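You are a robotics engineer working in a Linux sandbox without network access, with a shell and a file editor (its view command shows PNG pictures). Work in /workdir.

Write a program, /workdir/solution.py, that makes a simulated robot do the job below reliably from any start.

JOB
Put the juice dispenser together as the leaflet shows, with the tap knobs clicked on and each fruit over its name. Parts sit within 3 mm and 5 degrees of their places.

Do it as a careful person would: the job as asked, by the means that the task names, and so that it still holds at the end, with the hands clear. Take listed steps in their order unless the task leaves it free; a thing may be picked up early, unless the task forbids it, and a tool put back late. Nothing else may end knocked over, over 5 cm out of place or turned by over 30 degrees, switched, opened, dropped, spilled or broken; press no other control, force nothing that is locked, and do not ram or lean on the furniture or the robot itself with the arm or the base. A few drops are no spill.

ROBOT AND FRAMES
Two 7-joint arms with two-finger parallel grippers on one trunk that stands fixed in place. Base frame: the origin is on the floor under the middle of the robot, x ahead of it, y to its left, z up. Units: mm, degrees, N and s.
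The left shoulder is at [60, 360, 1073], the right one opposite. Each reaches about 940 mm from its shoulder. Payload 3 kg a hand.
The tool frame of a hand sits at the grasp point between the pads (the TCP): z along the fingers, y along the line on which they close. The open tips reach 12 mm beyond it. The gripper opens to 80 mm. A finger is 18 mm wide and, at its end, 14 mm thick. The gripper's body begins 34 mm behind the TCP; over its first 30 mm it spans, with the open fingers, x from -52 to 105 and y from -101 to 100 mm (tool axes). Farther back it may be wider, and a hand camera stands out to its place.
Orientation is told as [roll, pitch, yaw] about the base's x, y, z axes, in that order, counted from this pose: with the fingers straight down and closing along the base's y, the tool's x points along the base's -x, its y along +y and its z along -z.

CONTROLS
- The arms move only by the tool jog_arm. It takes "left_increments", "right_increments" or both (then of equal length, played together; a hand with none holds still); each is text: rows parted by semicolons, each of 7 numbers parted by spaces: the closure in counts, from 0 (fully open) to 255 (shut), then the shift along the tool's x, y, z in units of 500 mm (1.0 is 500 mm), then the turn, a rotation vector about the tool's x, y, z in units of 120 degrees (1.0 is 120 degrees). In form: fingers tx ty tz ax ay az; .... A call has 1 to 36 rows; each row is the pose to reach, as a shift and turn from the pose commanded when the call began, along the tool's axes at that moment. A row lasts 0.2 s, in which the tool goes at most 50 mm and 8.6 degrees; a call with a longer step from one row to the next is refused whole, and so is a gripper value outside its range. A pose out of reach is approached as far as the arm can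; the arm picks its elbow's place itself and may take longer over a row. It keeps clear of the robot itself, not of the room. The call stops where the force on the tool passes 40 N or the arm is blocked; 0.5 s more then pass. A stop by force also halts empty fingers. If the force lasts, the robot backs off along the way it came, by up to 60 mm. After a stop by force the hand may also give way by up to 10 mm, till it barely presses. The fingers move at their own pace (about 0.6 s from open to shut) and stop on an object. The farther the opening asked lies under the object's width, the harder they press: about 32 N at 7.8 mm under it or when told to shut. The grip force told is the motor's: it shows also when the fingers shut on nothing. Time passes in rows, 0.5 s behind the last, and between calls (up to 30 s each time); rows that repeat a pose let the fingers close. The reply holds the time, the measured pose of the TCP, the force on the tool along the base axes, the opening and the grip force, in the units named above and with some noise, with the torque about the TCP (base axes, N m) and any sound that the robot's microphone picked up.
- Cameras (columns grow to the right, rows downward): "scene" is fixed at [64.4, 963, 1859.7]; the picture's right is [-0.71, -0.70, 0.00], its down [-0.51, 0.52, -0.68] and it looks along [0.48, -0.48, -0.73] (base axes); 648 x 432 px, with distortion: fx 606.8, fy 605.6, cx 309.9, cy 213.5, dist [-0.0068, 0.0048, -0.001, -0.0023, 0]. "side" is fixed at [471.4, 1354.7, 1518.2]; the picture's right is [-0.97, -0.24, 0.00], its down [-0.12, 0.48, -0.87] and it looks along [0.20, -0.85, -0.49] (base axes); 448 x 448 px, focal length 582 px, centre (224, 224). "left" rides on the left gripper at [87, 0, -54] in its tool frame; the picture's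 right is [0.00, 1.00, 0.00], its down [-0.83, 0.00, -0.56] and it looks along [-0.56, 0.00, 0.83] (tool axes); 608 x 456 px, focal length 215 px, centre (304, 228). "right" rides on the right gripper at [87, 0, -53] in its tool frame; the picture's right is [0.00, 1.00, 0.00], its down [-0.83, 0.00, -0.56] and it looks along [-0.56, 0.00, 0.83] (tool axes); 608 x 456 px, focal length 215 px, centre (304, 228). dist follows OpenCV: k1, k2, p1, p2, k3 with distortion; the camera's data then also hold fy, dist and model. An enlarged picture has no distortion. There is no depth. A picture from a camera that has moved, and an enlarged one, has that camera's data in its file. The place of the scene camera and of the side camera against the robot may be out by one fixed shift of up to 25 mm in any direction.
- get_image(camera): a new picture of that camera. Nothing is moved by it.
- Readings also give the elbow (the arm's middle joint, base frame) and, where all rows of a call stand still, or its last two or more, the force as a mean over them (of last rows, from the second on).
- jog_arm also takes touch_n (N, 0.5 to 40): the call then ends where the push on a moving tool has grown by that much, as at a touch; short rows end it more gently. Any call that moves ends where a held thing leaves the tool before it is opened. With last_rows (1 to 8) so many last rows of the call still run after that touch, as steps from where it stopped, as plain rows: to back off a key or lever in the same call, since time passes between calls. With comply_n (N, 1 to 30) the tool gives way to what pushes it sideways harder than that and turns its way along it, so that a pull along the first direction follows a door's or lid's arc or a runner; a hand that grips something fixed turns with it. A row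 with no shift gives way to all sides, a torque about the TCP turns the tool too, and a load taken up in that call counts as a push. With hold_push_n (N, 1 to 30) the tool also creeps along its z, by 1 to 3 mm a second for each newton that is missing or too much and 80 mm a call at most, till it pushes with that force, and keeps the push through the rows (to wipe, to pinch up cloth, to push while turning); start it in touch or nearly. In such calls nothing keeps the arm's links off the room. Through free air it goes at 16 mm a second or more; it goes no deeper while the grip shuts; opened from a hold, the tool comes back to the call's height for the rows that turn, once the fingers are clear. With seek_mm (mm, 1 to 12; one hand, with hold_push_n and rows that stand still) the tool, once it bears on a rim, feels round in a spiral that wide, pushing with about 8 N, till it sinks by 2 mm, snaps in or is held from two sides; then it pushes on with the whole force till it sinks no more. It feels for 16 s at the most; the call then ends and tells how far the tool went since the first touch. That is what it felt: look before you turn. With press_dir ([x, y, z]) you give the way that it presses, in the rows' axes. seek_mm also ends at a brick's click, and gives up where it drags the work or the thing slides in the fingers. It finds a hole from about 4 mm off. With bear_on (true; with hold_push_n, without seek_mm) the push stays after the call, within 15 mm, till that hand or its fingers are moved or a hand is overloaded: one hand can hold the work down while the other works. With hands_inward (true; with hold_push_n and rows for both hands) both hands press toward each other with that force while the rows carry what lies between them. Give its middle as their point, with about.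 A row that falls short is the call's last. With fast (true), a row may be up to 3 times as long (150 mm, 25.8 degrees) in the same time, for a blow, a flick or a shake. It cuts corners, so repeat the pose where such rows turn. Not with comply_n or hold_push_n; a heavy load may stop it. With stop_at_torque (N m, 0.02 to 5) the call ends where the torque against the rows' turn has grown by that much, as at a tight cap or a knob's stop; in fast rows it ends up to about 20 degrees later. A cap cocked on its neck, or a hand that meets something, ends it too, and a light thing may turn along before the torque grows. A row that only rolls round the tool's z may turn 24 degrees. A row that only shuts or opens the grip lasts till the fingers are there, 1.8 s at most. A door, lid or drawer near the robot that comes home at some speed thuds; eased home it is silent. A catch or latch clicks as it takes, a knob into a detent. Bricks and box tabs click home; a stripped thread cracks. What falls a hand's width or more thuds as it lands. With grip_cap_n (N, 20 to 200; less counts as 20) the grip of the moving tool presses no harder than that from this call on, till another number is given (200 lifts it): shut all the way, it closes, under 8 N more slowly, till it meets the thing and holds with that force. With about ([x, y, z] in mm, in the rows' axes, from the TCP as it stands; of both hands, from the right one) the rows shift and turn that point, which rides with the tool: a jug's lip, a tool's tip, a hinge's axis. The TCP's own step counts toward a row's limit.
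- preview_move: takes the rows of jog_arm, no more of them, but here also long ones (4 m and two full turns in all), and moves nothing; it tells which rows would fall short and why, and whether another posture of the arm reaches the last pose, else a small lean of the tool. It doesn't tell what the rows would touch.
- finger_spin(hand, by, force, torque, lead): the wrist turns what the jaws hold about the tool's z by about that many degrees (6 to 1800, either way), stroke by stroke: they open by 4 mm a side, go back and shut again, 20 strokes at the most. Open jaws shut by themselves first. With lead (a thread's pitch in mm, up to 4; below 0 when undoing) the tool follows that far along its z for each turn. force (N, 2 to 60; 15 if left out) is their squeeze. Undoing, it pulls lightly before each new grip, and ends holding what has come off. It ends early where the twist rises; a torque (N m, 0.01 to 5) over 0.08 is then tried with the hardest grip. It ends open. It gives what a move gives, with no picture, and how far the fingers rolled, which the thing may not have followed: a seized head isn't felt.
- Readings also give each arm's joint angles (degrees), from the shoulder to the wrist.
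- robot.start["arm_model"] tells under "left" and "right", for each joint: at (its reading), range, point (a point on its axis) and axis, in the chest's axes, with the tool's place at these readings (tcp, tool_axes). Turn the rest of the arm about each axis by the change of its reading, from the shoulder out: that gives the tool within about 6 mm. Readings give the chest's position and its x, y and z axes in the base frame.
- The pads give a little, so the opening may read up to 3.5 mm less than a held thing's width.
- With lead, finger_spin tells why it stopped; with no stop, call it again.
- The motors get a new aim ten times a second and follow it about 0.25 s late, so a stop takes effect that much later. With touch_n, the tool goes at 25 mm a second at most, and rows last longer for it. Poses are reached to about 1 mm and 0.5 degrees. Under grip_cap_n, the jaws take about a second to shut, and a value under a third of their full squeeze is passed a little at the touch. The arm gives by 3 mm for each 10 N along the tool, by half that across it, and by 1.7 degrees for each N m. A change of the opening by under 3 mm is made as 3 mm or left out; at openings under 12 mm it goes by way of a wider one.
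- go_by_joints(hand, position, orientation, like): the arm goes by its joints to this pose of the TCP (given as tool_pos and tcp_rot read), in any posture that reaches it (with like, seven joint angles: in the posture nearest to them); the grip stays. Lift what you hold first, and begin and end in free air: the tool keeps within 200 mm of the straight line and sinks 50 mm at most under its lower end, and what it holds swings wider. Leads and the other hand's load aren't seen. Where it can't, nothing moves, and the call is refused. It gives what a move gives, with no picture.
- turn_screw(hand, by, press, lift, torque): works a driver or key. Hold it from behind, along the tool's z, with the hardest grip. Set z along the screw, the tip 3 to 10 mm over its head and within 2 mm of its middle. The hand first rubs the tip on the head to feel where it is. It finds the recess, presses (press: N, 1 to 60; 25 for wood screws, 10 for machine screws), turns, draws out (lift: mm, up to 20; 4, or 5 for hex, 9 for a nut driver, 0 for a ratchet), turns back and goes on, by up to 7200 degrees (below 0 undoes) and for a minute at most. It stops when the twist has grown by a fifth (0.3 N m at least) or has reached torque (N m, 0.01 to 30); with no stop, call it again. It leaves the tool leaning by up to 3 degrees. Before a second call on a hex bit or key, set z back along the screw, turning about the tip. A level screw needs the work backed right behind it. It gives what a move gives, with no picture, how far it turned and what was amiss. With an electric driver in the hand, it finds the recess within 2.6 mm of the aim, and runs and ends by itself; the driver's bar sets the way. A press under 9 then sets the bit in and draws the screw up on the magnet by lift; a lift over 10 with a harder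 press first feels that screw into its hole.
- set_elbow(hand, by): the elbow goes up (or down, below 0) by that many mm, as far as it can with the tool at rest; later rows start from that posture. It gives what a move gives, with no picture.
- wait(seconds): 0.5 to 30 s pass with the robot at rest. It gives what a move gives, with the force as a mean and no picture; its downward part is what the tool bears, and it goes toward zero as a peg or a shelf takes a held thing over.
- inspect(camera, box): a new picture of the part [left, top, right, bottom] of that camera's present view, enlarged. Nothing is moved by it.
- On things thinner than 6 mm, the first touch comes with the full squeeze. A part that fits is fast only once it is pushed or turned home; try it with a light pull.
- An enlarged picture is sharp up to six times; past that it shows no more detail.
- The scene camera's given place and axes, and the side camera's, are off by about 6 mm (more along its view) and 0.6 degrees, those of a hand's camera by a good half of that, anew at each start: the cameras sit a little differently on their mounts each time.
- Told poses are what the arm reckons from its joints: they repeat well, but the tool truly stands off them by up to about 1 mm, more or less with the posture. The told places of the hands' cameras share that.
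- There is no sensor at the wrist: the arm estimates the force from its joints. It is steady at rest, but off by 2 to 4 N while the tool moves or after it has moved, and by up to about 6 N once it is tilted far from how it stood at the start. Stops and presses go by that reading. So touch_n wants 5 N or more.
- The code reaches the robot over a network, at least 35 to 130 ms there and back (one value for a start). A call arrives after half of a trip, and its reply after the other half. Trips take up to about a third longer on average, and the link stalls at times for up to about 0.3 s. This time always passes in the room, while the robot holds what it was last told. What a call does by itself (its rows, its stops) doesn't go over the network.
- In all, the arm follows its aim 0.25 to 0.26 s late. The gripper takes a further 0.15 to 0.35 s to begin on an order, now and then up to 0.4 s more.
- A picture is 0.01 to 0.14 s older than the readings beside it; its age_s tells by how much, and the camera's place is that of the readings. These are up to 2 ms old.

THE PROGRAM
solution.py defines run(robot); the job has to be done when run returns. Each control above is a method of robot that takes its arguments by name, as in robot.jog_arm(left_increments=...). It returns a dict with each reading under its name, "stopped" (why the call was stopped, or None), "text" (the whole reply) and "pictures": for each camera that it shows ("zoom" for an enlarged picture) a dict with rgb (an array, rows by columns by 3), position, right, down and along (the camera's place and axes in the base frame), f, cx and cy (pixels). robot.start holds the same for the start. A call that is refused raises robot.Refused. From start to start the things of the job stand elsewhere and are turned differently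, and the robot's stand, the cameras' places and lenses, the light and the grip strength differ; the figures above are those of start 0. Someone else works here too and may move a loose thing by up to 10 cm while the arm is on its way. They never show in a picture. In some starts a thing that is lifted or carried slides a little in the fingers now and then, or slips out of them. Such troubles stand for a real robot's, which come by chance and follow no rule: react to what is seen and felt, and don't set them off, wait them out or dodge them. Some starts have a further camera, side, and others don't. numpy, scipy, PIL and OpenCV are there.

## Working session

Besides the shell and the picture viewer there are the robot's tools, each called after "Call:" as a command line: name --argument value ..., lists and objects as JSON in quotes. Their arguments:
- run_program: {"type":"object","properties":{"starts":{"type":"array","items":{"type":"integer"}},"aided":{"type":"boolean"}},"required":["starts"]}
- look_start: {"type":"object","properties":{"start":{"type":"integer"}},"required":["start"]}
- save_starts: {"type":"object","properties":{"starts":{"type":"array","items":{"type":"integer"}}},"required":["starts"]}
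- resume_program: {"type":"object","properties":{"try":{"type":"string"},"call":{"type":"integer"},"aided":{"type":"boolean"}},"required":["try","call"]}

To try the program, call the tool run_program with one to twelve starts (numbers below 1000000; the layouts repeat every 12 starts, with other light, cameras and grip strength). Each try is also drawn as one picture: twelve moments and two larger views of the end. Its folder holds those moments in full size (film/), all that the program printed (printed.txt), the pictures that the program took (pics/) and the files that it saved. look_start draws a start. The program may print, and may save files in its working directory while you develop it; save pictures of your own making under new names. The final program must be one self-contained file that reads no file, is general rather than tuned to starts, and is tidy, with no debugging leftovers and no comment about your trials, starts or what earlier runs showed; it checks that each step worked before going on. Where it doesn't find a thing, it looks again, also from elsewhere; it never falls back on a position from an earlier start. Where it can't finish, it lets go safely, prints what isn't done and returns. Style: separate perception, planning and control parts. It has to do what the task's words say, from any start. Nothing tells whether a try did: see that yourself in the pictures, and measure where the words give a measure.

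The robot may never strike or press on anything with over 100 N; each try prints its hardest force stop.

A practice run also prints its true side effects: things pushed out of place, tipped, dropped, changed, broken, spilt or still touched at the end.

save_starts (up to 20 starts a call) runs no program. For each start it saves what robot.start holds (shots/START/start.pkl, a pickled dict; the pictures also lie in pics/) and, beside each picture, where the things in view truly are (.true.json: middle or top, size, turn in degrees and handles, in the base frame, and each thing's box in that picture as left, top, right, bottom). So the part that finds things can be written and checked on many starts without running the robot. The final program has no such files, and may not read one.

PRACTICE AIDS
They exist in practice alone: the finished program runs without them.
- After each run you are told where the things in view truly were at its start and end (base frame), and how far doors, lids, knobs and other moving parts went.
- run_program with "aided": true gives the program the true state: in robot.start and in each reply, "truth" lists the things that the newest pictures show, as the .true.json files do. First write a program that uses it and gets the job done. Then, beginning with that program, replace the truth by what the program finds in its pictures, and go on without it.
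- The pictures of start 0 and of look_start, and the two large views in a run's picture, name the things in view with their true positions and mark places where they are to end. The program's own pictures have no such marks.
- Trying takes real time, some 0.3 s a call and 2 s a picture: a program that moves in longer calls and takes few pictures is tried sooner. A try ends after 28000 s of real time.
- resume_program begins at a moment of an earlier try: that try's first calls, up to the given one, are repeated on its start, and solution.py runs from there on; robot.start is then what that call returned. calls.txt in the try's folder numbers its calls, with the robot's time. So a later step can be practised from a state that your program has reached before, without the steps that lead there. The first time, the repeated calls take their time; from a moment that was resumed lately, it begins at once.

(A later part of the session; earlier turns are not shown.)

```bash
cd /workdir && ls dev dev/src && wc -l dev/src/* && cat dev/src/10_geometry.py dev/src/20_models.py
```

```text
dev:
ba.py
ba1.py
ba2.py
ba3.py
c1.py
c2.py
c3.py
c4.py
c5.py
c6.py
cal.pkl
dv.py
e1.py
e2.py
e3.py
e4.py
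e5.py
e6.py
e7.py
e8.py
e9.py
ed.py
ih.py
ix.py
layouts.pkl
ld.py
mountsC.pkl
mountsR.pkl
p1.py
p2.py
rect.py
res.py
rv.py
src
src_022
t1.py
t2.py
t3.py
t4.py
t5.py
t6.py
t7.py
tr.py
xlib.py

dev/src:
10_geometry.py
20_models.py
30_edges.py
40_finding.py
50_planning.py
60_control.py
70_job.py
90_dev.py
  283 dev/src/10_geometry.py
  225 dev/src/20_models.py
  196 dev/src/30_edges.py
  315 dev/src/40_finding.py
  234 dev/src/50_planning.py
  176 dev/src/60_control.py
  288 dev/src/70_job.py
   66 dev/src/90_dev.py
 1783 total
"""Assemble the two-bowl juice dispenser in the order of its leaflet.

Lengths are in mm and angles in degrees; a pose is a 4 x 4 matrix in the robot's base frame.
The file runs: geometry, part models, perception, planning, control, the job.
"""
import contextlib
import itertools
from dataclasses import dataclass, field, replace
from functools import cached_property, lru_cache

import cv2
import numpy as np
from scipy.optimize import least_squares
from scipy.spatial.transform import Rotation

# ======================================================================================
# Geometry
# ======================================================================================

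UP = np.array([0.0, 0.0, 1.0])


def unit(v):
    return v / (np.linalg.norm(v, axis=-1, keepdims=True) + 1e-12)


def wrap(angle, period=360.0):
    return (angle + period / 2) % period - period / 2


def turn(axes, angles):
    return Rotation.from_euler(axes, angles, degrees=True).as_matrix()


def make_pose(position=(0, 0, 0), axes=None):
    pose = np.eye(4)
    pose[:3, 3] = position
    if axes is not None:
        pose[:3, :3] = axes
    return pose


def inverse(pose):
    return make_pose(-pose[:3, :3].T @ pose[:3, 3], pose[:3, :3].T)


def to_world(pose, points):
    return np.asarray(points, float) @ pose[:3, :3].T + pose[:3, 3]


def to_local(pose, points):
    return (np.asarray(points, float) - pose[:3, 3]) @ pose[:3, :3]


def shifted(pose, offset):
    return make_pose(pose[:3, 3] + offset, pose[:3, :3])


def nudged(pose, step, frame):
    """The pose after a shift (step[:3]) and a turn (step[3:], radians) given in a frame."""
    return frame @ make_pose(step[:3], Rotation.from_rotvec(step[3:]).as_matrix()) @ inverse(frame) @ pose


def spun(pose, point, angle):
    """The pose turned about the vertical through a point."""
    return nudged(pose, np.r_[0, 0, 0, np.radians(angle) * UP], make_pose(point))


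def difference(pose, reference, frame):
    """The step that nudged() needs to take the reference to the pose."""
    change = inverse(frame) @ pose @ inverse(reference) @ frame
    return np.r_[change[:3, 3], Rotation.from_matrix(change[:3, :3]).as_rotvec()]


def tilt(pose):
    return angle_between(pose[:3, 2], UP)


def azimuth(v):
    return np.degrees(np.arctan2(v[1], v[0]))


def angle_between(a, b):
    return np.degrees(np.arccos(np.clip(unit(a) @ unit(b), -1, 1)))


def lattice(*ticks):
    return np.stack(np.meshgrid(*ticks, indexing="ij"), -1).reshape(-1, len(ticks))


def slab_crossing(points, eye, low, high):
    """Where the sight lines from points (0) to the eye (1) enter and leave a box."""
    way = eye - points
    way = np.where(np.abs(way) < 1e-9, 1e-9, way)
    a, b = (low - points) / way, (high - points) / way
    return np.maximum(np.minimum(a, b).max(1), 0), np.minimum(np.maximum(a, b).min(1), 1)


def line_samples(a, b, spacing):
    """Points along a straight edge, clear of its corners, with their tangents."""
    a, b = np.asarray(a, float), np.asarray(b, float)
    count = sample_count(np.linalg.norm(b - a), spacing)
    share = 0.05 + 0.9 * (np.arange(count) + 0.5) / max(count, 1)
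    return np.hstack([a + share[:, None] * (b - a), np.tile(unit(b - a), (count, 1))])


def sample_count(length, spacing):
    return int(min(round(length / spacing), 90))


class Box:
    """A cuboid with its sides along the axes. Outline rows: point, tangent, on-silhouette flag."""

    def __init__(self, xs, ys, zs):
        self.low, self.high = np.sort(np.array([xs, ys, zs], float), axis=1).T

    def distance(self, points):
        gap = np.maximum(self.low - points, points - self.high)
        return np.linalg.norm(np.maximum(gap, 0), axis=-1) + np.minimum(gap.max(-1), 0)

    def hides(self, points, eye, grow):
        enter, leave = slab_crossing(points, eye, self.low - grow, self.high + grow)
        return enter < leave

    def outline(self, eye, spacing):
        rows = []
        bounds = np.array([self.low, self.high])
        facing = np.array([eye < self.low, eye > self.high])
        for along, i, j in itertools.product(range(3), (0, 1), (0, 1)):
            p, q = (along + 1) % 3, (along + 2) % 3
            if facing[i, p] or facing[j, q]:
                ends = bounds.copy()
                ends[:, p], ends[:, q] = bounds[i, p], bounds[j, q]
                line = line_samples(*ends, spacing)
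                rows.append(np.c_[line, np.full(len(line), facing[i, p] != facing[j, q])])
        return np.vstack(rows) if rows else np.zeros((0, 7))

    def skin(self, spacing):
        ticks = [np.linspace(a, b, int(np.ceil((b - a) / spacing)) + 1) for a, b in zip(self.low, self.high)]
        return np.vstack([lattice(*(t[[0, -1]] if k == face else t for k, t in enumerate(ticks)))
                          for face in range(3)])


class Lathe:
    """A solid of revolution about an upright axis; its (radius, height) profile runs anticlockwise."""

    CREASE = np.cos(np.radians(40))

    def __init__(self, profile, at=(0, 0), opaque=True):
        self.profile = np.array(profile, float)
        self.sides = np.roll(self.profile, -1, 0) - self.profile
        self.normals = unit(self.sides[:, ::-1] * [1, -1])
        self.real = self.profile[:, 0] + np.roll(self.profile[:, 0], -1) > 0
        self.at = np.array([*at, 0.0])
        radius = self.profile[:, 0].max()
        self.low = self.at + [-radius, -radius, self.profile[:, 1].min()]
        self.high = self.at + [radius, radius, self.profile[:, 1].max()]
        self.opaque = opaque

    def distance(self, points):
        r = np.hypot(points[..., 0] - self.at[0], points[..., 1] - self.at[1])
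        z = points[..., 2]
        nearest, inside = np.full(r.shape, np.inf), np.zeros(r.shape, bool)
        for (r0, z0), (dr, dz) in zip(self.profile[self.real], self.sides[self.real]):
            share = np.clip(((r - r0) * dr + (z - z0) * dz) / (dr * dr + dz * dz), 0, 1)
            nearest = np.minimum(nearest, np.hypot(r - r0 - share * dr, z - z0 - share * dz))
            if dz:
                inside ^= ((z0 > z) != (z0 + dz > z)) & (r < r0 + (z - z0) * dr / dz)
        return np.where(inside, -nearest, nearest)

    def hides(self, points, eye, grow):
        enter, leave = slab_crossing(points, eye, self.low - grow, self.high + grow)
        hidden = (enter < leave) & self.opaque
        if hidden.any():
            share = np.linspace(enter[hidden], leave[hidden], 24)[..., None]
            hidden[hidden] = self.distance(points[hidden] + share * (eye - points[hidden])).min(0) < grow
        return hidden

    def ring(self, r, z, angles):
        return self.at + np.c_[r * np.cos(angles), r * np.sin(angles), np.full(len(angles), z)]

    def outline(self, eye, spacing):
        rows = []
        ex, ey, ez = eye - self.at
        for k, (r, z) in enumerate(self.profile):
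            angles = np.linspace(0, 2 * np.pi, sample_count(2 * np.pi * r, spacing), endpoint=False)
            sight = np.c_[ex * np.cos(angles) + ey * np.sin(angles) - r, np.full(len(angles), ez - z)]
            before, after = sight @ self.normals[k - 1] > 0, sight @ self.normals[k] > 0
            creased = self.normals[k - 1] @ self.normals[k] < self.CREASE
            circle = np.c_[self.ring(r, z, angles), -np.sin(angles), np.cos(angles), 0 * angles, before != after]
            rows.append(circle[(before != after) | (creased & before)])
            dr, dz = self.sides[k]
            if self.real[k] and dz > 0:
                cosine = (r + (ez - z) * dr / dz) / (np.hypot(ex, ey) + 1e-9)
                if abs(cosine) < 0.98:
                    grazing = np.arctan2(ey, ex) + np.arccos(cosine) * np.array([-1, 1])
                    for a, b in zip(self.ring(r, z, grazing), self.ring(r + dr, z + dz, grazing)):
                        line = line_samples(a, b, spacing)
                        rows.append(np.c_[line, np.ones(len(line))])
        return np.vstack(rows)

    def skin(self, spacing):
        rings = []
        for start, side in zip(self.profile[self.real], self.sides[self.real]):
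            for share in np.arange(0, 1, 1 / np.ceil(np.linalg.norm(side) / spacing)):
                r, z = start + share * side
                count = int(2 * np.pi * r / spacing) + 4
                rings.append(self.ring(r, z, np.arange(count) * 2 * np.pi / count))
        return np.vstack(rings)


class Line:
    """A straight edge without a body."""

    def __init__(self, a, b):
        self.ends = a, b
        self.low, self.high = np.minimum(a, b), np.maximum(a, b)

    def outline(self, eye, spacing):
        line = line_samples(*self.ends, spacing)
        return np.c_[line, np.ones(len(line))]


class Ring:
    """A level, circular edge without a body."""

    def __init__(self, radius, height, at=(0, 0)):
        self.radius, self.centre = radius, np.array([*at, height], float)
        self.low, self.high = self.centre - [radius, radius, 0], self.centre + [radius, radius, 0]

    def outline(self, eye, spacing):
        angles = np.linspace(0, 2 * np.pi, sample_count(2 * np.pi * self.radius, spacing), endpoint=False)
        spokes = np.c_[np.cos(angles), np.sin(angles), 0 * angles]
        return np.c_[self.centre + self.radius * spokes, np.cross(UP, spokes), np.ones(len(angles))]


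class Shape:
    """A union of solids. Pictures show their edges, unless other edges are named."""

    def __init__(self, solids, edges=None):
        self.solids, self.edges = solids, edges or solids
        self.low = np.min([s.low for s in solids or edges], axis=0)
        self.high = np.max([s.high for s in solids or edges], axis=0)
        self.middle, self.span = (self.low + self.high) / 2, (self.high - self.low).max()

    def corners(self, margin=0):
        return lattice(*zip(self.low - margin, self.high + margin))

    def distance(self, points):
        return np.min([s.distance(points) for s in self.solids], axis=0)

    def hides(self, points, eye, grow):
        hidden = np.zeros(len(points), bool)
        for solid in self.solids:
            hidden |= solid.hides(points, eye, grow)
        return hidden

    def outline(self, eye, spacing):
        rows = np.vstack([edge.outline(eye, spacing) for edge in self.edges])
        return rows[~self.hides(rows[:, :3], eye, -0.15)]

    @lru_cache(maxsize=None)
    def skin(self, spacing):
        return np.vstack([s.skin(spacing) for s in self.solids])

    def heights(self, pose):
        return self.skin(self.span / 12) @ pose[2, :3] + pose[2, 3]

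    def resting(self, pose, level):
        """The pose raised or lowered until the shape touches a level."""
        return shifted(pose, (level - self.heights(pose).min()) * UP)


class Squashed:
    """The edges of a shape that is pressed together along one direction, to a share of its width."""

    def __init__(self, shape, direction, share):
        self.shape, self.middle = shape, shape.middle
        self.strain = np.eye(3) - (1 - share) * np.outer(direction, direction)

    def outline(self, eye, spacing):
        rows = self.shape.outline(np.linalg.solve(self.strain, eye), spacing)
        return np.c_[rows[:, :3] @ self.strain, rows[:, 3:6] @ self.strain, rows[:, 6]]
# ======================================================================================
# Models. A part's origin is under its middle; the base's is on the table between its posts.
# ======================================================================================

STATION = 72.0
TAP_AXIS = (-95.0, 0.0)
LABEL_MIDDLE = (-72.2, 82.5)
PAD_HALF_WIDTH, PAD_TIP, PAD_MIDDLE = 9.0, 12.0, 3.0
FULL_OPENING = 80.0
NOMINAL_MOUNT = make_pose([86.8, 0, -53.2], turn("YZ", [-34.23, 90]))


def base_shape():
    solids = [Box((-72.4, 72.4), (-145, 145), (124, 129.3)),
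              Box((-72.1, 71), (-144.4, 144.4), (0, 126)),
              Box((-162.7, -71), (-144.4, 144.4), (0, 5.5))]
    labels = []
    for y in (STATION, -STATION):
        solids.append(Lathe([(0, 129), (20, 129), (20, 173), (14, 180), (3, 180), (3, 195), (1.8, 196.5),
                             (0, 196.5)], (0, y)))
        solids.append(Box((-160, -156.5), (y - 30, y + 30), (5, 11.5)))
        for side in (1, -1):
            solids.append(Box((-160, -71), (y + side * 29, y + side * 32.5), (5, 11.5)))
            solids.append(Box((-72, -62), (y + side * 8.5, y + side * 13.5), (129, 140)))
        x, z = LABEL_MIDDLE
        corners = [(x, y + 42.55 * a, z + 25 * b) for a, b in ((1, 1), (1, -1), (-1, -1), (-1, 1))]
        labels += map(Line, corners, corners[1:] + corners[:1])
    return Shape(solids, solids + labels)


def pan_shape():
    solids, edges = [Box((-39.5, 39.5), (-27.5, 27.5), (0, 3))], []
    for side in (1, -1):
        solids += [Box((side * 39.5, side * 37.3), (-27.5, 27.5), (0, 21.4)),
                   Box((-39.5, 39.5), (side * 27.5, side * 25.3), (0, 21.4))]
        for x, y, z in ((39.55, 27.55, 21.5), (37.3, 25.3, 21.4), (39.55, 27.55, 0.7)):
            edges += [Line((side * x, -24, z), (side * x, 24, z)), Line((-37, side * y, z), (37, side * y, z))]
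    return Shape(solids, edges)


def grid_shape():
    sides = [Box((-36, 36), (side * 24, side * 21.7), (0, 28)) for side in (1, -1)]
    ends = [Box((end * 36, end * 33.7), (-22, 22), (12, 28)) for end in (1, -1)]
    slats = [Box((8.68 * k - 2, 8.68 * k + 2), (-22, 22), (22.5, 28)) for k in range(-3, 4)]
    return Shape(sides + ends + slats)


def paddle_shape():
    solids = [Lathe([(0, 31), (11, 31), (11, 49.5), (7, 54.5), (7, 97.5), (5, 100), (0, 100)])]
    for side, (inner, heights) in itertools.product((1, -1), [(10, (34, 46)), (24, (0, 35))]):
        radial = (side * inner, side * 36)
        solids += [Box(radial, (-1.5, 1.5), heights), Box((-1.5, 1.5), radial, heights)]
    return Shape(solids)


def bowl_shape():
    glass = Lathe([(28, 0), (60, 0), (60, 125), (57, 125), (57, 6), (28, 6)], opaque=False)
    tap = [Lathe([(6.8, 0), (13, 0), (13, 44), (8.3, 44), (6.8, 42.5)], TAP_AXIS), Box((-84, -59), (-6, 6), (0, 22))]
    return Shape([glass] + tap, [Ring(60.7, 123.3), Ring(57.9, 123.3), Ring(60, 5), Ring(28, 6)] + tap)


def turned(*profile):
    return Shape([Lathe(profile)])


@lru_cache(maxsize=None)
def jaws_shape(opening):
    """Palm and fingers in the tool frame."""
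    solids = [Box((-22, 22), (-102, 102), (-70, -34))]
    for side in (1, -1):
        inner = opening / 2
        solids += [Box((-PAD_HALF_WIDTH, PAD_HALF_WIDTH), (side * inner, side * (inner + 14.5)), (-7, PAD_TIP)),
                   Box((-10, 10), (side * (inner + 8), side * (inner + 21)), (-16, -7)),
                   Box((-11, 11), (side * (inner + 10), side * (inner + 27)), (-34, -16))]
    return Shape(solids)


@lru_cache(maxsize=None)
def hand_shape(opening):
    """The jaws with the gripper's body, its camera and the last link."""
    return Shape(jaws_shape(opening).solids + [
        Box((-24, 24), (-102, 102), (-116, -70)), Box((-52, -22), (-17, 17), (-84, -46)),
        Box((-32, 32), (-35, 35), (-105, -70)), Box((-38, 38), (-92, 92), (-148, -105)),
        Box((74, 106), (-14, 14), (-81, -57)), Box((80, 98), (-14, 14), (-57, -48)),
        Box((22, 76), (-8, 8), (-95, -66)), Lathe([(0, -270), (48, -270), (48, -105), (0, -105)])])


def pad_edges():
    """The dark pads' borders as the hand's own camera sees them with the jaws wide open."""
    edges = []
    for side in (1, -1):
        edges += [Line((9.4, side * 49.25, -5.2), (9.4, side * 49.25, 9.8)),
                  Line((9.4, side * 48.15, -5.3), (-8.2, side * 48.15, -5.3)),
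                  Line((-8.2, side * 40.5, -5.3), (-8.2, side * 48, -5.3))]
    return Shape([], edges)


@dataclass(frozen=True)
class Hold:
    """A way to hold a part: the jaws close on this width, with their tips this high above its foot.

    They close at the angle spin to the part's x axis (None: any), and may stand off its axis,
    aside (as they close) or along (across that). The cost ranks the holds.
    """

    width: float
    tip: float
    spin: float = None
    aside: float = 0
    along: float = 0
    cost: float = 0

    def opening(self, play):
        return max(self.width + 2 * play, 14)


@dataclass(eq=False)
class Kind:
    """One sort of thing: how it looks, how it is held, and how it goes into its place.

    period: the turn about its axis after which it is the same again (0 if it is round)
    stand: how high it stands in a block's hole, if it comes in one
    lies: the ways in which it can lie toppled, each as a turn about its axis and a tilt
    seat: its place, from the foot of its station's post at table level
    entry: how far above the seat it can first touch; lead: how far off its way it still slides in
    tight: over how much of the way it is a push fit; press: the push that seats it, in N
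    twist: how far it is turned to and fro while it is pushed in
    halt: how far above the seat the fingers must take a new grip, for the palm to clear the post
    soft: it squashes in a firm grip; two_way: either end may be up
    """

    name: str
    shape: Shape
    colour: str
    holds: list = ()
    count: int = 2
    period: float = 0
    stand: float = 0
    lies: list = ()
    seat: tuple = ()
    entry: float = 0
    lead: float = 1.3
    tight: float = 0
    press: float = 8
    twist: float = 0
    halt: float = 0
    soft: bool = False
    two_way: bool = False

    @cached_property
    def rests(self):
        """Its poses at rest on a level top, with its middle over the origin."""
        standing = [] if self.stand else [(0, 0)]
        poses = [make_pose(axes=turn("zy", angles)) @ make_pose(-self.shape.middle) for angles in [*standing, *self.lies]]
        return [self.shape.resting(pose, 0) for pose in poses]


PADS = pad_edges()
TAP = Shape([], [Ring(13, 44, TAP_AXIS), Ring(6.8, 42.5, TAP_AXIS)])
BOWL_HULL = turned((0, 0), (61, 0), (61, 125), (0, 125))
GRID_FRAME = Shape([Box((-36, 36), (-24, 24), (27.9, 28))])
BASE = Kind("base", base_shape(), "white", count=1, period=360)
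BLOCK = Kind("block", Shape([Box((-42, 42), (-16, 16), (0, 36))]), "brown", period=180)
BOX_LIES = [(0, 90), (90, 90), (0, 180)]
PAN = Kind("drip pan", pan_shape(), "dark",
           [Hold(56, 8.5, 90), Hold(56, 8.5, 90, along=14, cost=0.6), Hold(56, 8.5, 90, along=27, cost=5),
            Hold(2.5, 8.5, 90, aside=26.7, cost=2.5), Hold(2.5, 8.5, 90, aside=26.7, along=14, cost=3),
            Hold(2.5, 8.5, 0, aside=38.6, cost=5)],
           period=180, lies=BOX_LIES, seat=(-115, 0, 6), entry=6)
GRID = Kind("drip grid", grid_shape(), "white",
            [Hold(48, 20, 90), Hold(48, 20, 90, along=12, cost=1), Hold(48, 12, 90, along=24, cost=5),
             Hold(72, 20, 0, cost=5), Hold(72, 12, 0, along=12, cost=5)],
            period=180, lies=BOX_LIES, seat=(-115, 0, 10), entry=18)
SEAL = Kind("seal", turned((21.3, 0), (26.5, 0), (28, 1.5), (28, 10), (26, 12), (21.8, 12), (20.3, 10.5),
                           (20.3, 1.5)), "blue", [Hold(55.5, 2.3)],
            seat=(0, 0, 130), entry=50, tight=50, press=26, twist=7, halt=26, soft=True, two_way=True)
BEARING = Kind("bearing", turned((4.3, 0), (6.2, 0), (7, 0.8), (7, 14.7), (6, 16), (4.3, 16), (3.2, 14.8),
                                 (3.2, 1.2)), "black", [Hold(13.5, 2.5), Hold(13.5, 7.5, cost=1.5)],
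               lies=[(0, 90)], seat=(0, 0, 180), entry=17, tight=15, press=28, twist=15, two_way=True)
BOWL = Kind("bowl", bowl_shape(), "clear", [Hold(3, 103, aside=58.3)],
            period=360, lies=[(119.7, 90), (-119.7, 90)], seat=(0, 0, 130), entry=13, press=12)
PADDLE = Kind("paddle", paddle_shape(), "white", [Hold(13.5, 81), Hold(13.5, 87, cost=1.5), Hold(13.5, 58)],
              period=90, lies=[(45, 90), (45, 110)], seat=(0, 0, 149), entry=16, twist=5)
PISTON = Kind("piston", turned((0, 0), (5, 0), (6.6, 2), (6.6, 34), (11, 34), (11, 44.5), (3, 44.5), (3, 53.5),
                               (1.8, 55), (0, 55)), "steel", [Hold(21.5, 35.3)],
              stand=2, lies=[(0, 82.2)], seat=(*TAP_AXIS, 140.7), entry=34, tight=32, press=10, twist=22)
KNOB = Kind("knob", turned((0, 0), (12, 0), (12, 11), (14, 13), (14, 21.2), (9.3, 25.3), (0, 25.5)), "red",
            [Hold(27.5, 6), Hold(27.5, 11, cost=1)],
            lies=[(0, 86), (0, 180)], seat=(*TAP_AXIS, 186), entry=10, tight=3.5, press=30, twist=7)
LID = Kind("lid", turned((0, 0), (52, 0), (56, 7), (62, 7), (62, 10), (15, 13), (15, 33), (7.3, 33), (5.35, 31),
                         (5.35, 15), (0, 15)), "dark", [Hold(29.5, 15), Hold(29.5, 20, cost=1)],
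           seat=(0, 0, 248), entry=7, lead=2.5)
LIME = Kind("lime", turned((0, 0), (5, 0), (5, 18), (10, 18), (16.5, 24), (17.6, 36), (13.2, 45.3), (5, 50),
                           (0, 51)), "green", [Hold(34.5, 21)], count=1, stand=18,
            lies=[(0, 70), (0, 95)], seat=(0, 0, 263), entry=18, lead=2.5, twist=5)
MANGO = Kind("mango", turned((0, 0), (5, 0), (5, 18), (10, 18), (16.5, 25), (18.2, 39), (14, 52), (5, 58.5),
                             (0, 59)), "orange", [Hold(36, 24)], count=1, stand=18,
             lies=[(0, 72), (0, 98)], seat=(0, 0, 263), entry=18, lead=2.5, twist=5)

LEAFLET = [PAN, GRID, SEAL, BEARING, BOWL, PADDLE, PISTON, KNOB, LID]
CARRIERS = {GRID: PAN, PISTON: BOWL, KNOB: PISTON, MANGO: LID, LIME: LID}
FRUITS, SLIDING = (MANGO, LIME), (PAN, GRID)
SEARCH_ORDER = [LID, PAN, SEAL, KNOB, LIME, MANGO, BOWL, GRID, PADDLE, BLOCK, PISTON, BEARING]


@dataclass(eq=False)
class Thing:
    kind: Kind
    pose: np.ndarray
    fixed: bool = False
    last_view: object = None

    @property
    def middle(self):
        return to_world(self.pose, self.kind.shape.middle)


@dataclass
class Load:
    """A part in a hand: how it is held, its pose in the tool frame, and the stance it was taken at."""

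    kind: Kind
    hold: Hold
    grip: np.ndarray
    origin: np.ndarray
```

```bash
cd /workdir && cat dev/src/30_edges.py
```

```text
# ======================================================================================
# Perception: pictures and edges
# ======================================================================================

COLOURS = dict(
    dark=[((-0.12, 0.12), (-0.25, 0.1), (0, 0.75)), ((-0.15, 0.3), (-0.3, 0.7), (0, 0.42))],
    black=[((-0.2, 0.4), (-0.3, 0.8), (0, 0.45))],
    white=[((-0.2, 0.14), (-0.25, 0.28), (0.6, 9))],
    clear=[((-9, 9), (-9, 9), (0, 9))],
    steel=[((-0.2, 0.4), (-0.25, 0.32), (0.2, 9))],
    brown=[((0.19, 0.45), (0.1, 0.7), (0.25, 1.1))],
    blue=[((-9, -0.12), (-9, -0.1), (0, 9))],
    red=[((0.55, 9), (-0.3, 0.7), (0, 9))],
    green=[((-9, -0.18), (0.55, 9), (0, 9))],
    orange=[((0.15, 0.65), (0.78, 9), (0.55, 9))])
VIVID = ("blue", "red", "green", "orange")


@dataclass
class Camera:
    """What is known of a hand's camera: its pose in the tool frame and how it shows grey."""

    mount: np.ndarray = field(default_factory=NOMINAL_MOUNT.copy)
    grey: np.ndarray = field(default_factory=lambda: np.array([180.0, 170.0, 158.0]))


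class View:
    """A picture with its camera's pose (x right, y down, z along the view) and the hand in it."""

    def __init__(self, picture, camera, tool_position, opening):
        axes = Rotation.from_matrix(np.transpose([picture[key] for key in ("right", "down", "along")]))
        self.tool = make_pose(tool_position, axes.as_matrix() @ NOMINAL_MOUNT[:3, :3].T)
        self.camera, self.opening = camera, round(opening)
        self.focal, self.centre = picture["f"], np.array([picture["cx"], picture["cy"]]) - 0.5
        self.rgb = cv2.GaussianBlur(np.asarray(picture["rgb"], np.float32), (0, 0), 0.8)
        self.size = np.array(self.rgb.shape[1::-1])

    @property
    def pose(self):
        return self.tool @ self.camera.mount

    @property
    def eye(self):
        return self.pose[:3, 3]

    def scale(self, point):
        """Pixels per millimetre at a point."""
        return self.focal / max(to_local(self.pose, point)[2], 60.0)

    def project(self, points):
        local = to_local(self.pose, points)
        return self.centre + self.focal * local[..., :2] / np.maximum(local[..., 2:], 1.0)

    def rays(self, pixels):
        flat = (np.asarray(pixels, float) - self.centre) / self.focal
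        return unit(np.concatenate([flat, np.ones_like(flat[..., :1])], -1) @ self.pose[:3, :3].T)

    def on_level(self, pixels, height):
        rays = self.rays(pixels)
        return self.eye + rays * (height - self.eye[2]) / np.minimum(rays[..., 2:], -1e-3)

    def covers(self, pixels, margin=0):
        return np.all((pixels >= margin) & (pixels <= self.size - 1 - margin), axis=-1)

    def hidden(self, points, blockers):
        """Which points lie behind the hand itself or one of the (shape, pose) blockers."""
        hidden = jaws_shape(self.opening).hides(to_local(self.tool, points), self.camera.mount[:3, 3], 0.8)
        for shape, pose in blockers:
            hidden |= shape.hides(to_local(pose, points), to_local(pose, self.eye), -0.3)
        return hidden

    @cached_property
    def grain(self):
        """Cosine and sine of twice the edge direction at each pixel, fading out where it is flat."""
        gx, gy = (cv2.Sobel(self.rgb, cv2.CV_32F, *order, scale=1 / 8) for order in ((1, 0), (0, 1)))
        xx, xy, yy = (cv2.GaussianBlur((a * b).sum(2), (0, 0), 1.0) for a, b in ((gx, gx), (gx, gy), (gy, gy)))
        return np.dstack([xx - yy, 2 * xy]) / (xx + yy + 60)[..., None]

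    @cached_property
    def tints(self):
        """Log red/green, log green/blue and brightness at each pixel, against the camera's grey."""
        logs = np.log((self.rgb + 4) / self.camera.grey)
        return np.dstack([-np.diff(logs), self.rgb.max(2) / self.camera.grey.max()]).astype(np.float32)

    def mask(self, colour):
        ranges = [cv2.inRange(self.tints, *np.transpose(limits).astype(float)) for limits in COLOURS[colour]]
        return np.any(ranges, axis=0).astype(np.float32)


def zoom_box(points):
    """The box in a hand camera's picture that takes in these points of the camera's frame."""
    size = np.array([608.0, 456.0])
    pixels = np.clip(size / 2 + 215 * points[:, :2] / np.maximum(points[:, 2:], 1), 0, size)
    half = size / 2 * np.clip(1.06 * (np.ptp(pixels, axis=0) / size).max(), 1 / 6, 1)
    middle = np.clip((pixels.min(0) + pixels.max(0)) / 2, half, size - half)
    return [int(round(x)) for x in (*(middle - half), *(middle + half))]


def sample(image, pixels, border=cv2.BORDER_CONSTANT):
    """Values of an image at a two-dimensional array of pixels."""
    pixels = np.asarray(pixels, np.float32)
    return cv2.remap(image, pixels[..., 0], pixels[..., 1], cv2.INTER_LINEAR, borderMode=border)


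class Outline:
    """The edges of a posed shape that a view should show, and where they turn up in it."""

    GAP = 4.0

    def __init__(self, view, shape, pose, blockers=()):
        self.view = view
        self.scale = view.scale(to_world(pose, shape.middle))
        rows = shape.outline(to_local(pose, view.eye), self.GAP / self.scale)
        points = to_world(pose, rows[:, :3])
        keep = view.covers(view.project(points), 3) & (to_local(view.pose, points)[:, 2] > 15)
        if shape is not PADS:
            keep[keep] = ~view.hidden(points[keep], blockers)
        self.points, self.outer = points[keep], rows[keep, 6] > 0
        self.shown = self.outer.sum() / max(rows[:, 6].sum(), 1)
        self.pixels = view.project(self.points)
        along = unit(view.project(self.points + 0.05 * rows[keep, 3:6] @ pose[:3, :3].T) - self.pixels)
        self.normals = along[:, ::-1] * [1, -1]

    def jacobian(self, frame):
        """How many pixels each edge moves along its normal for a step of nudged() in the frame."""
        local = to_local(self.view.pose, self.points)
        inward = -(self.normals * local[:, :2]).sum(1) / local[:, 2]
        slopes = np.c_[self.normals, inward] * self.view.focal / local[:, 2:]
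        slopes = slopes @ self.view.pose[:3, :3].T @ frame[:3, :3]
        return np.hstack([slopes, np.cross(to_local(frame, self.points), slopes)])

    def match(self, reach):
        """Offset of the likeliest edge within reach pixels of each sample, and a weight for it."""
        if not len(self.points):
            return np.zeros(0), np.zeros(0)
        across = np.arange(-reach - 2, reach + 3)
        colours = sample(self.view.rgb, self.pixels[:, None] + across[:, None] * self.normals[:, None],
                         cv2.BORDER_REPLICATE)
        strength = np.linalg.norm(colours[:, 2:] - colours[:, :-2], axis=2) / 2
        steps = across[2:-2]
        before, here, after = strength[:, :-2], strength[:, 1:-1], strength[:, 2:]
        merit = np.sqrt(here) * (here >= before) * (here >= after) * np.exp(-(steps / reach) ** 2)
        pick = (np.arange(len(merit)), merit.argmax(1))
        bend = np.minimum(before[pick] - 2 * here[pick] + after[pick], -1e-3)
        offsets = steps[pick[1]] + np.clip((before[pick] - after[pick]) / (2 * bend), -0.5, 0.5)
        return offsets, np.clip((here[pick] - 2.5) / 6, 0, 1) * (merit[pick] > 0)

    def support(self):
        """The share of the silhouette that lies on a like-directed edge of the picture."""
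        if self.outer.sum() < 6:
            return 0.0
        slack = max(1.5, 0.5 * self.scale)
        offsets, weights = self.match(int(slack) + 2)
        nx, ny = self.normals.T
        grain = unit(sample(self.view.grain, [self.pixels + offsets[:, None] * self.normals])[0])
        aligned = grain[:, 0] * (nx * nx - ny * ny) + grain[:, 1] * 2 * nx * ny > 0.7
        return ((np.abs(offsets) < slack) & (weights > 0.1) & aligned)[self.outer].mean()


def scan(view, shape, guess, reaches, blockers=(), frame=None):
    """Try poses within reach along and about a frame's axes; give the one best met by like-directed edges."""
    outline = Outline(view, shape, guess, blockers)
    if not len(outline.points):
        return guess
    frame = make_pose(to_world(guess, shape.middle)) if frame is None else frame
    ticks = np.linspace(-1, 1, (65, 31, 17)[np.count_nonzero(reaches) - 1])
    steps = lattice(*(ticks * reach if reach else [0] for reach in np.r_[reaches[:3], np.radians(reaches[3:])]))
    some = slice(None, None, len(outline.points) // 200 + 1)
    points = to_local(frame, outline.points[some]) @ Rotation.from_rotvec(-steps[:, 3:]).as_matrix()
    pixels = view.project(to_world(frame, points + steps[:, None, :3]))
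    grain = cv2.GaussianBlur(view.grain, (0, 0), max(1.4 * max(reaches[:3]) * outline.scale / len(ticks), 1.0))
    nx, ny = outline.normals[some].T
    merit = (sample(grain, pixels) * np.c_[nx * nx - ny * ny, 2 * nx * ny]).sum((1, 2))
    return nudged(guess, steps[merit.argmax()], frame)


def fit(views, shape, guess, spread, reach, blockers=(), frame=None):
    """Draw a pose onto the edges that lie within reach mm of its outline.

    spread gives how far it may plausibly shift along and turn about the frame's three axes.
    """
    frame = make_pose(to_world(guess, shape.middle)) if frame is None else frame
    firmness = 1 / np.maximum(np.r_[spread[:3], np.radians(spread[3:])], 1e-6) ** 2
    pose = guess
    for share in (1, 1, 0.6, 0.4, 0.25, 0):
        matrix, vector = np.diag(firmness), -firmness * difference(pose, guess, frame)
        for view in views:
            outline = Outline(view, shape, pose, blockers)
            pixels = int(max(share * reach, 0.5) * outline.scale) + 2
            offsets, weights = outline.match(pixels)
            weights = weights / (1 + (3 * offsets / pixels) ** 2) / max(1.0, 0.5 * outline.scale) ** 2
            jacobian = outline.jacobian(frame)
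            matrix += jacobian.T @ (weights[:, None] * jacobian)
            vector += jacobian.T @ (weights * offsets)
        pose = nudged(pose, np.linalg.solve(matrix, vector), frame)
    return pose
```

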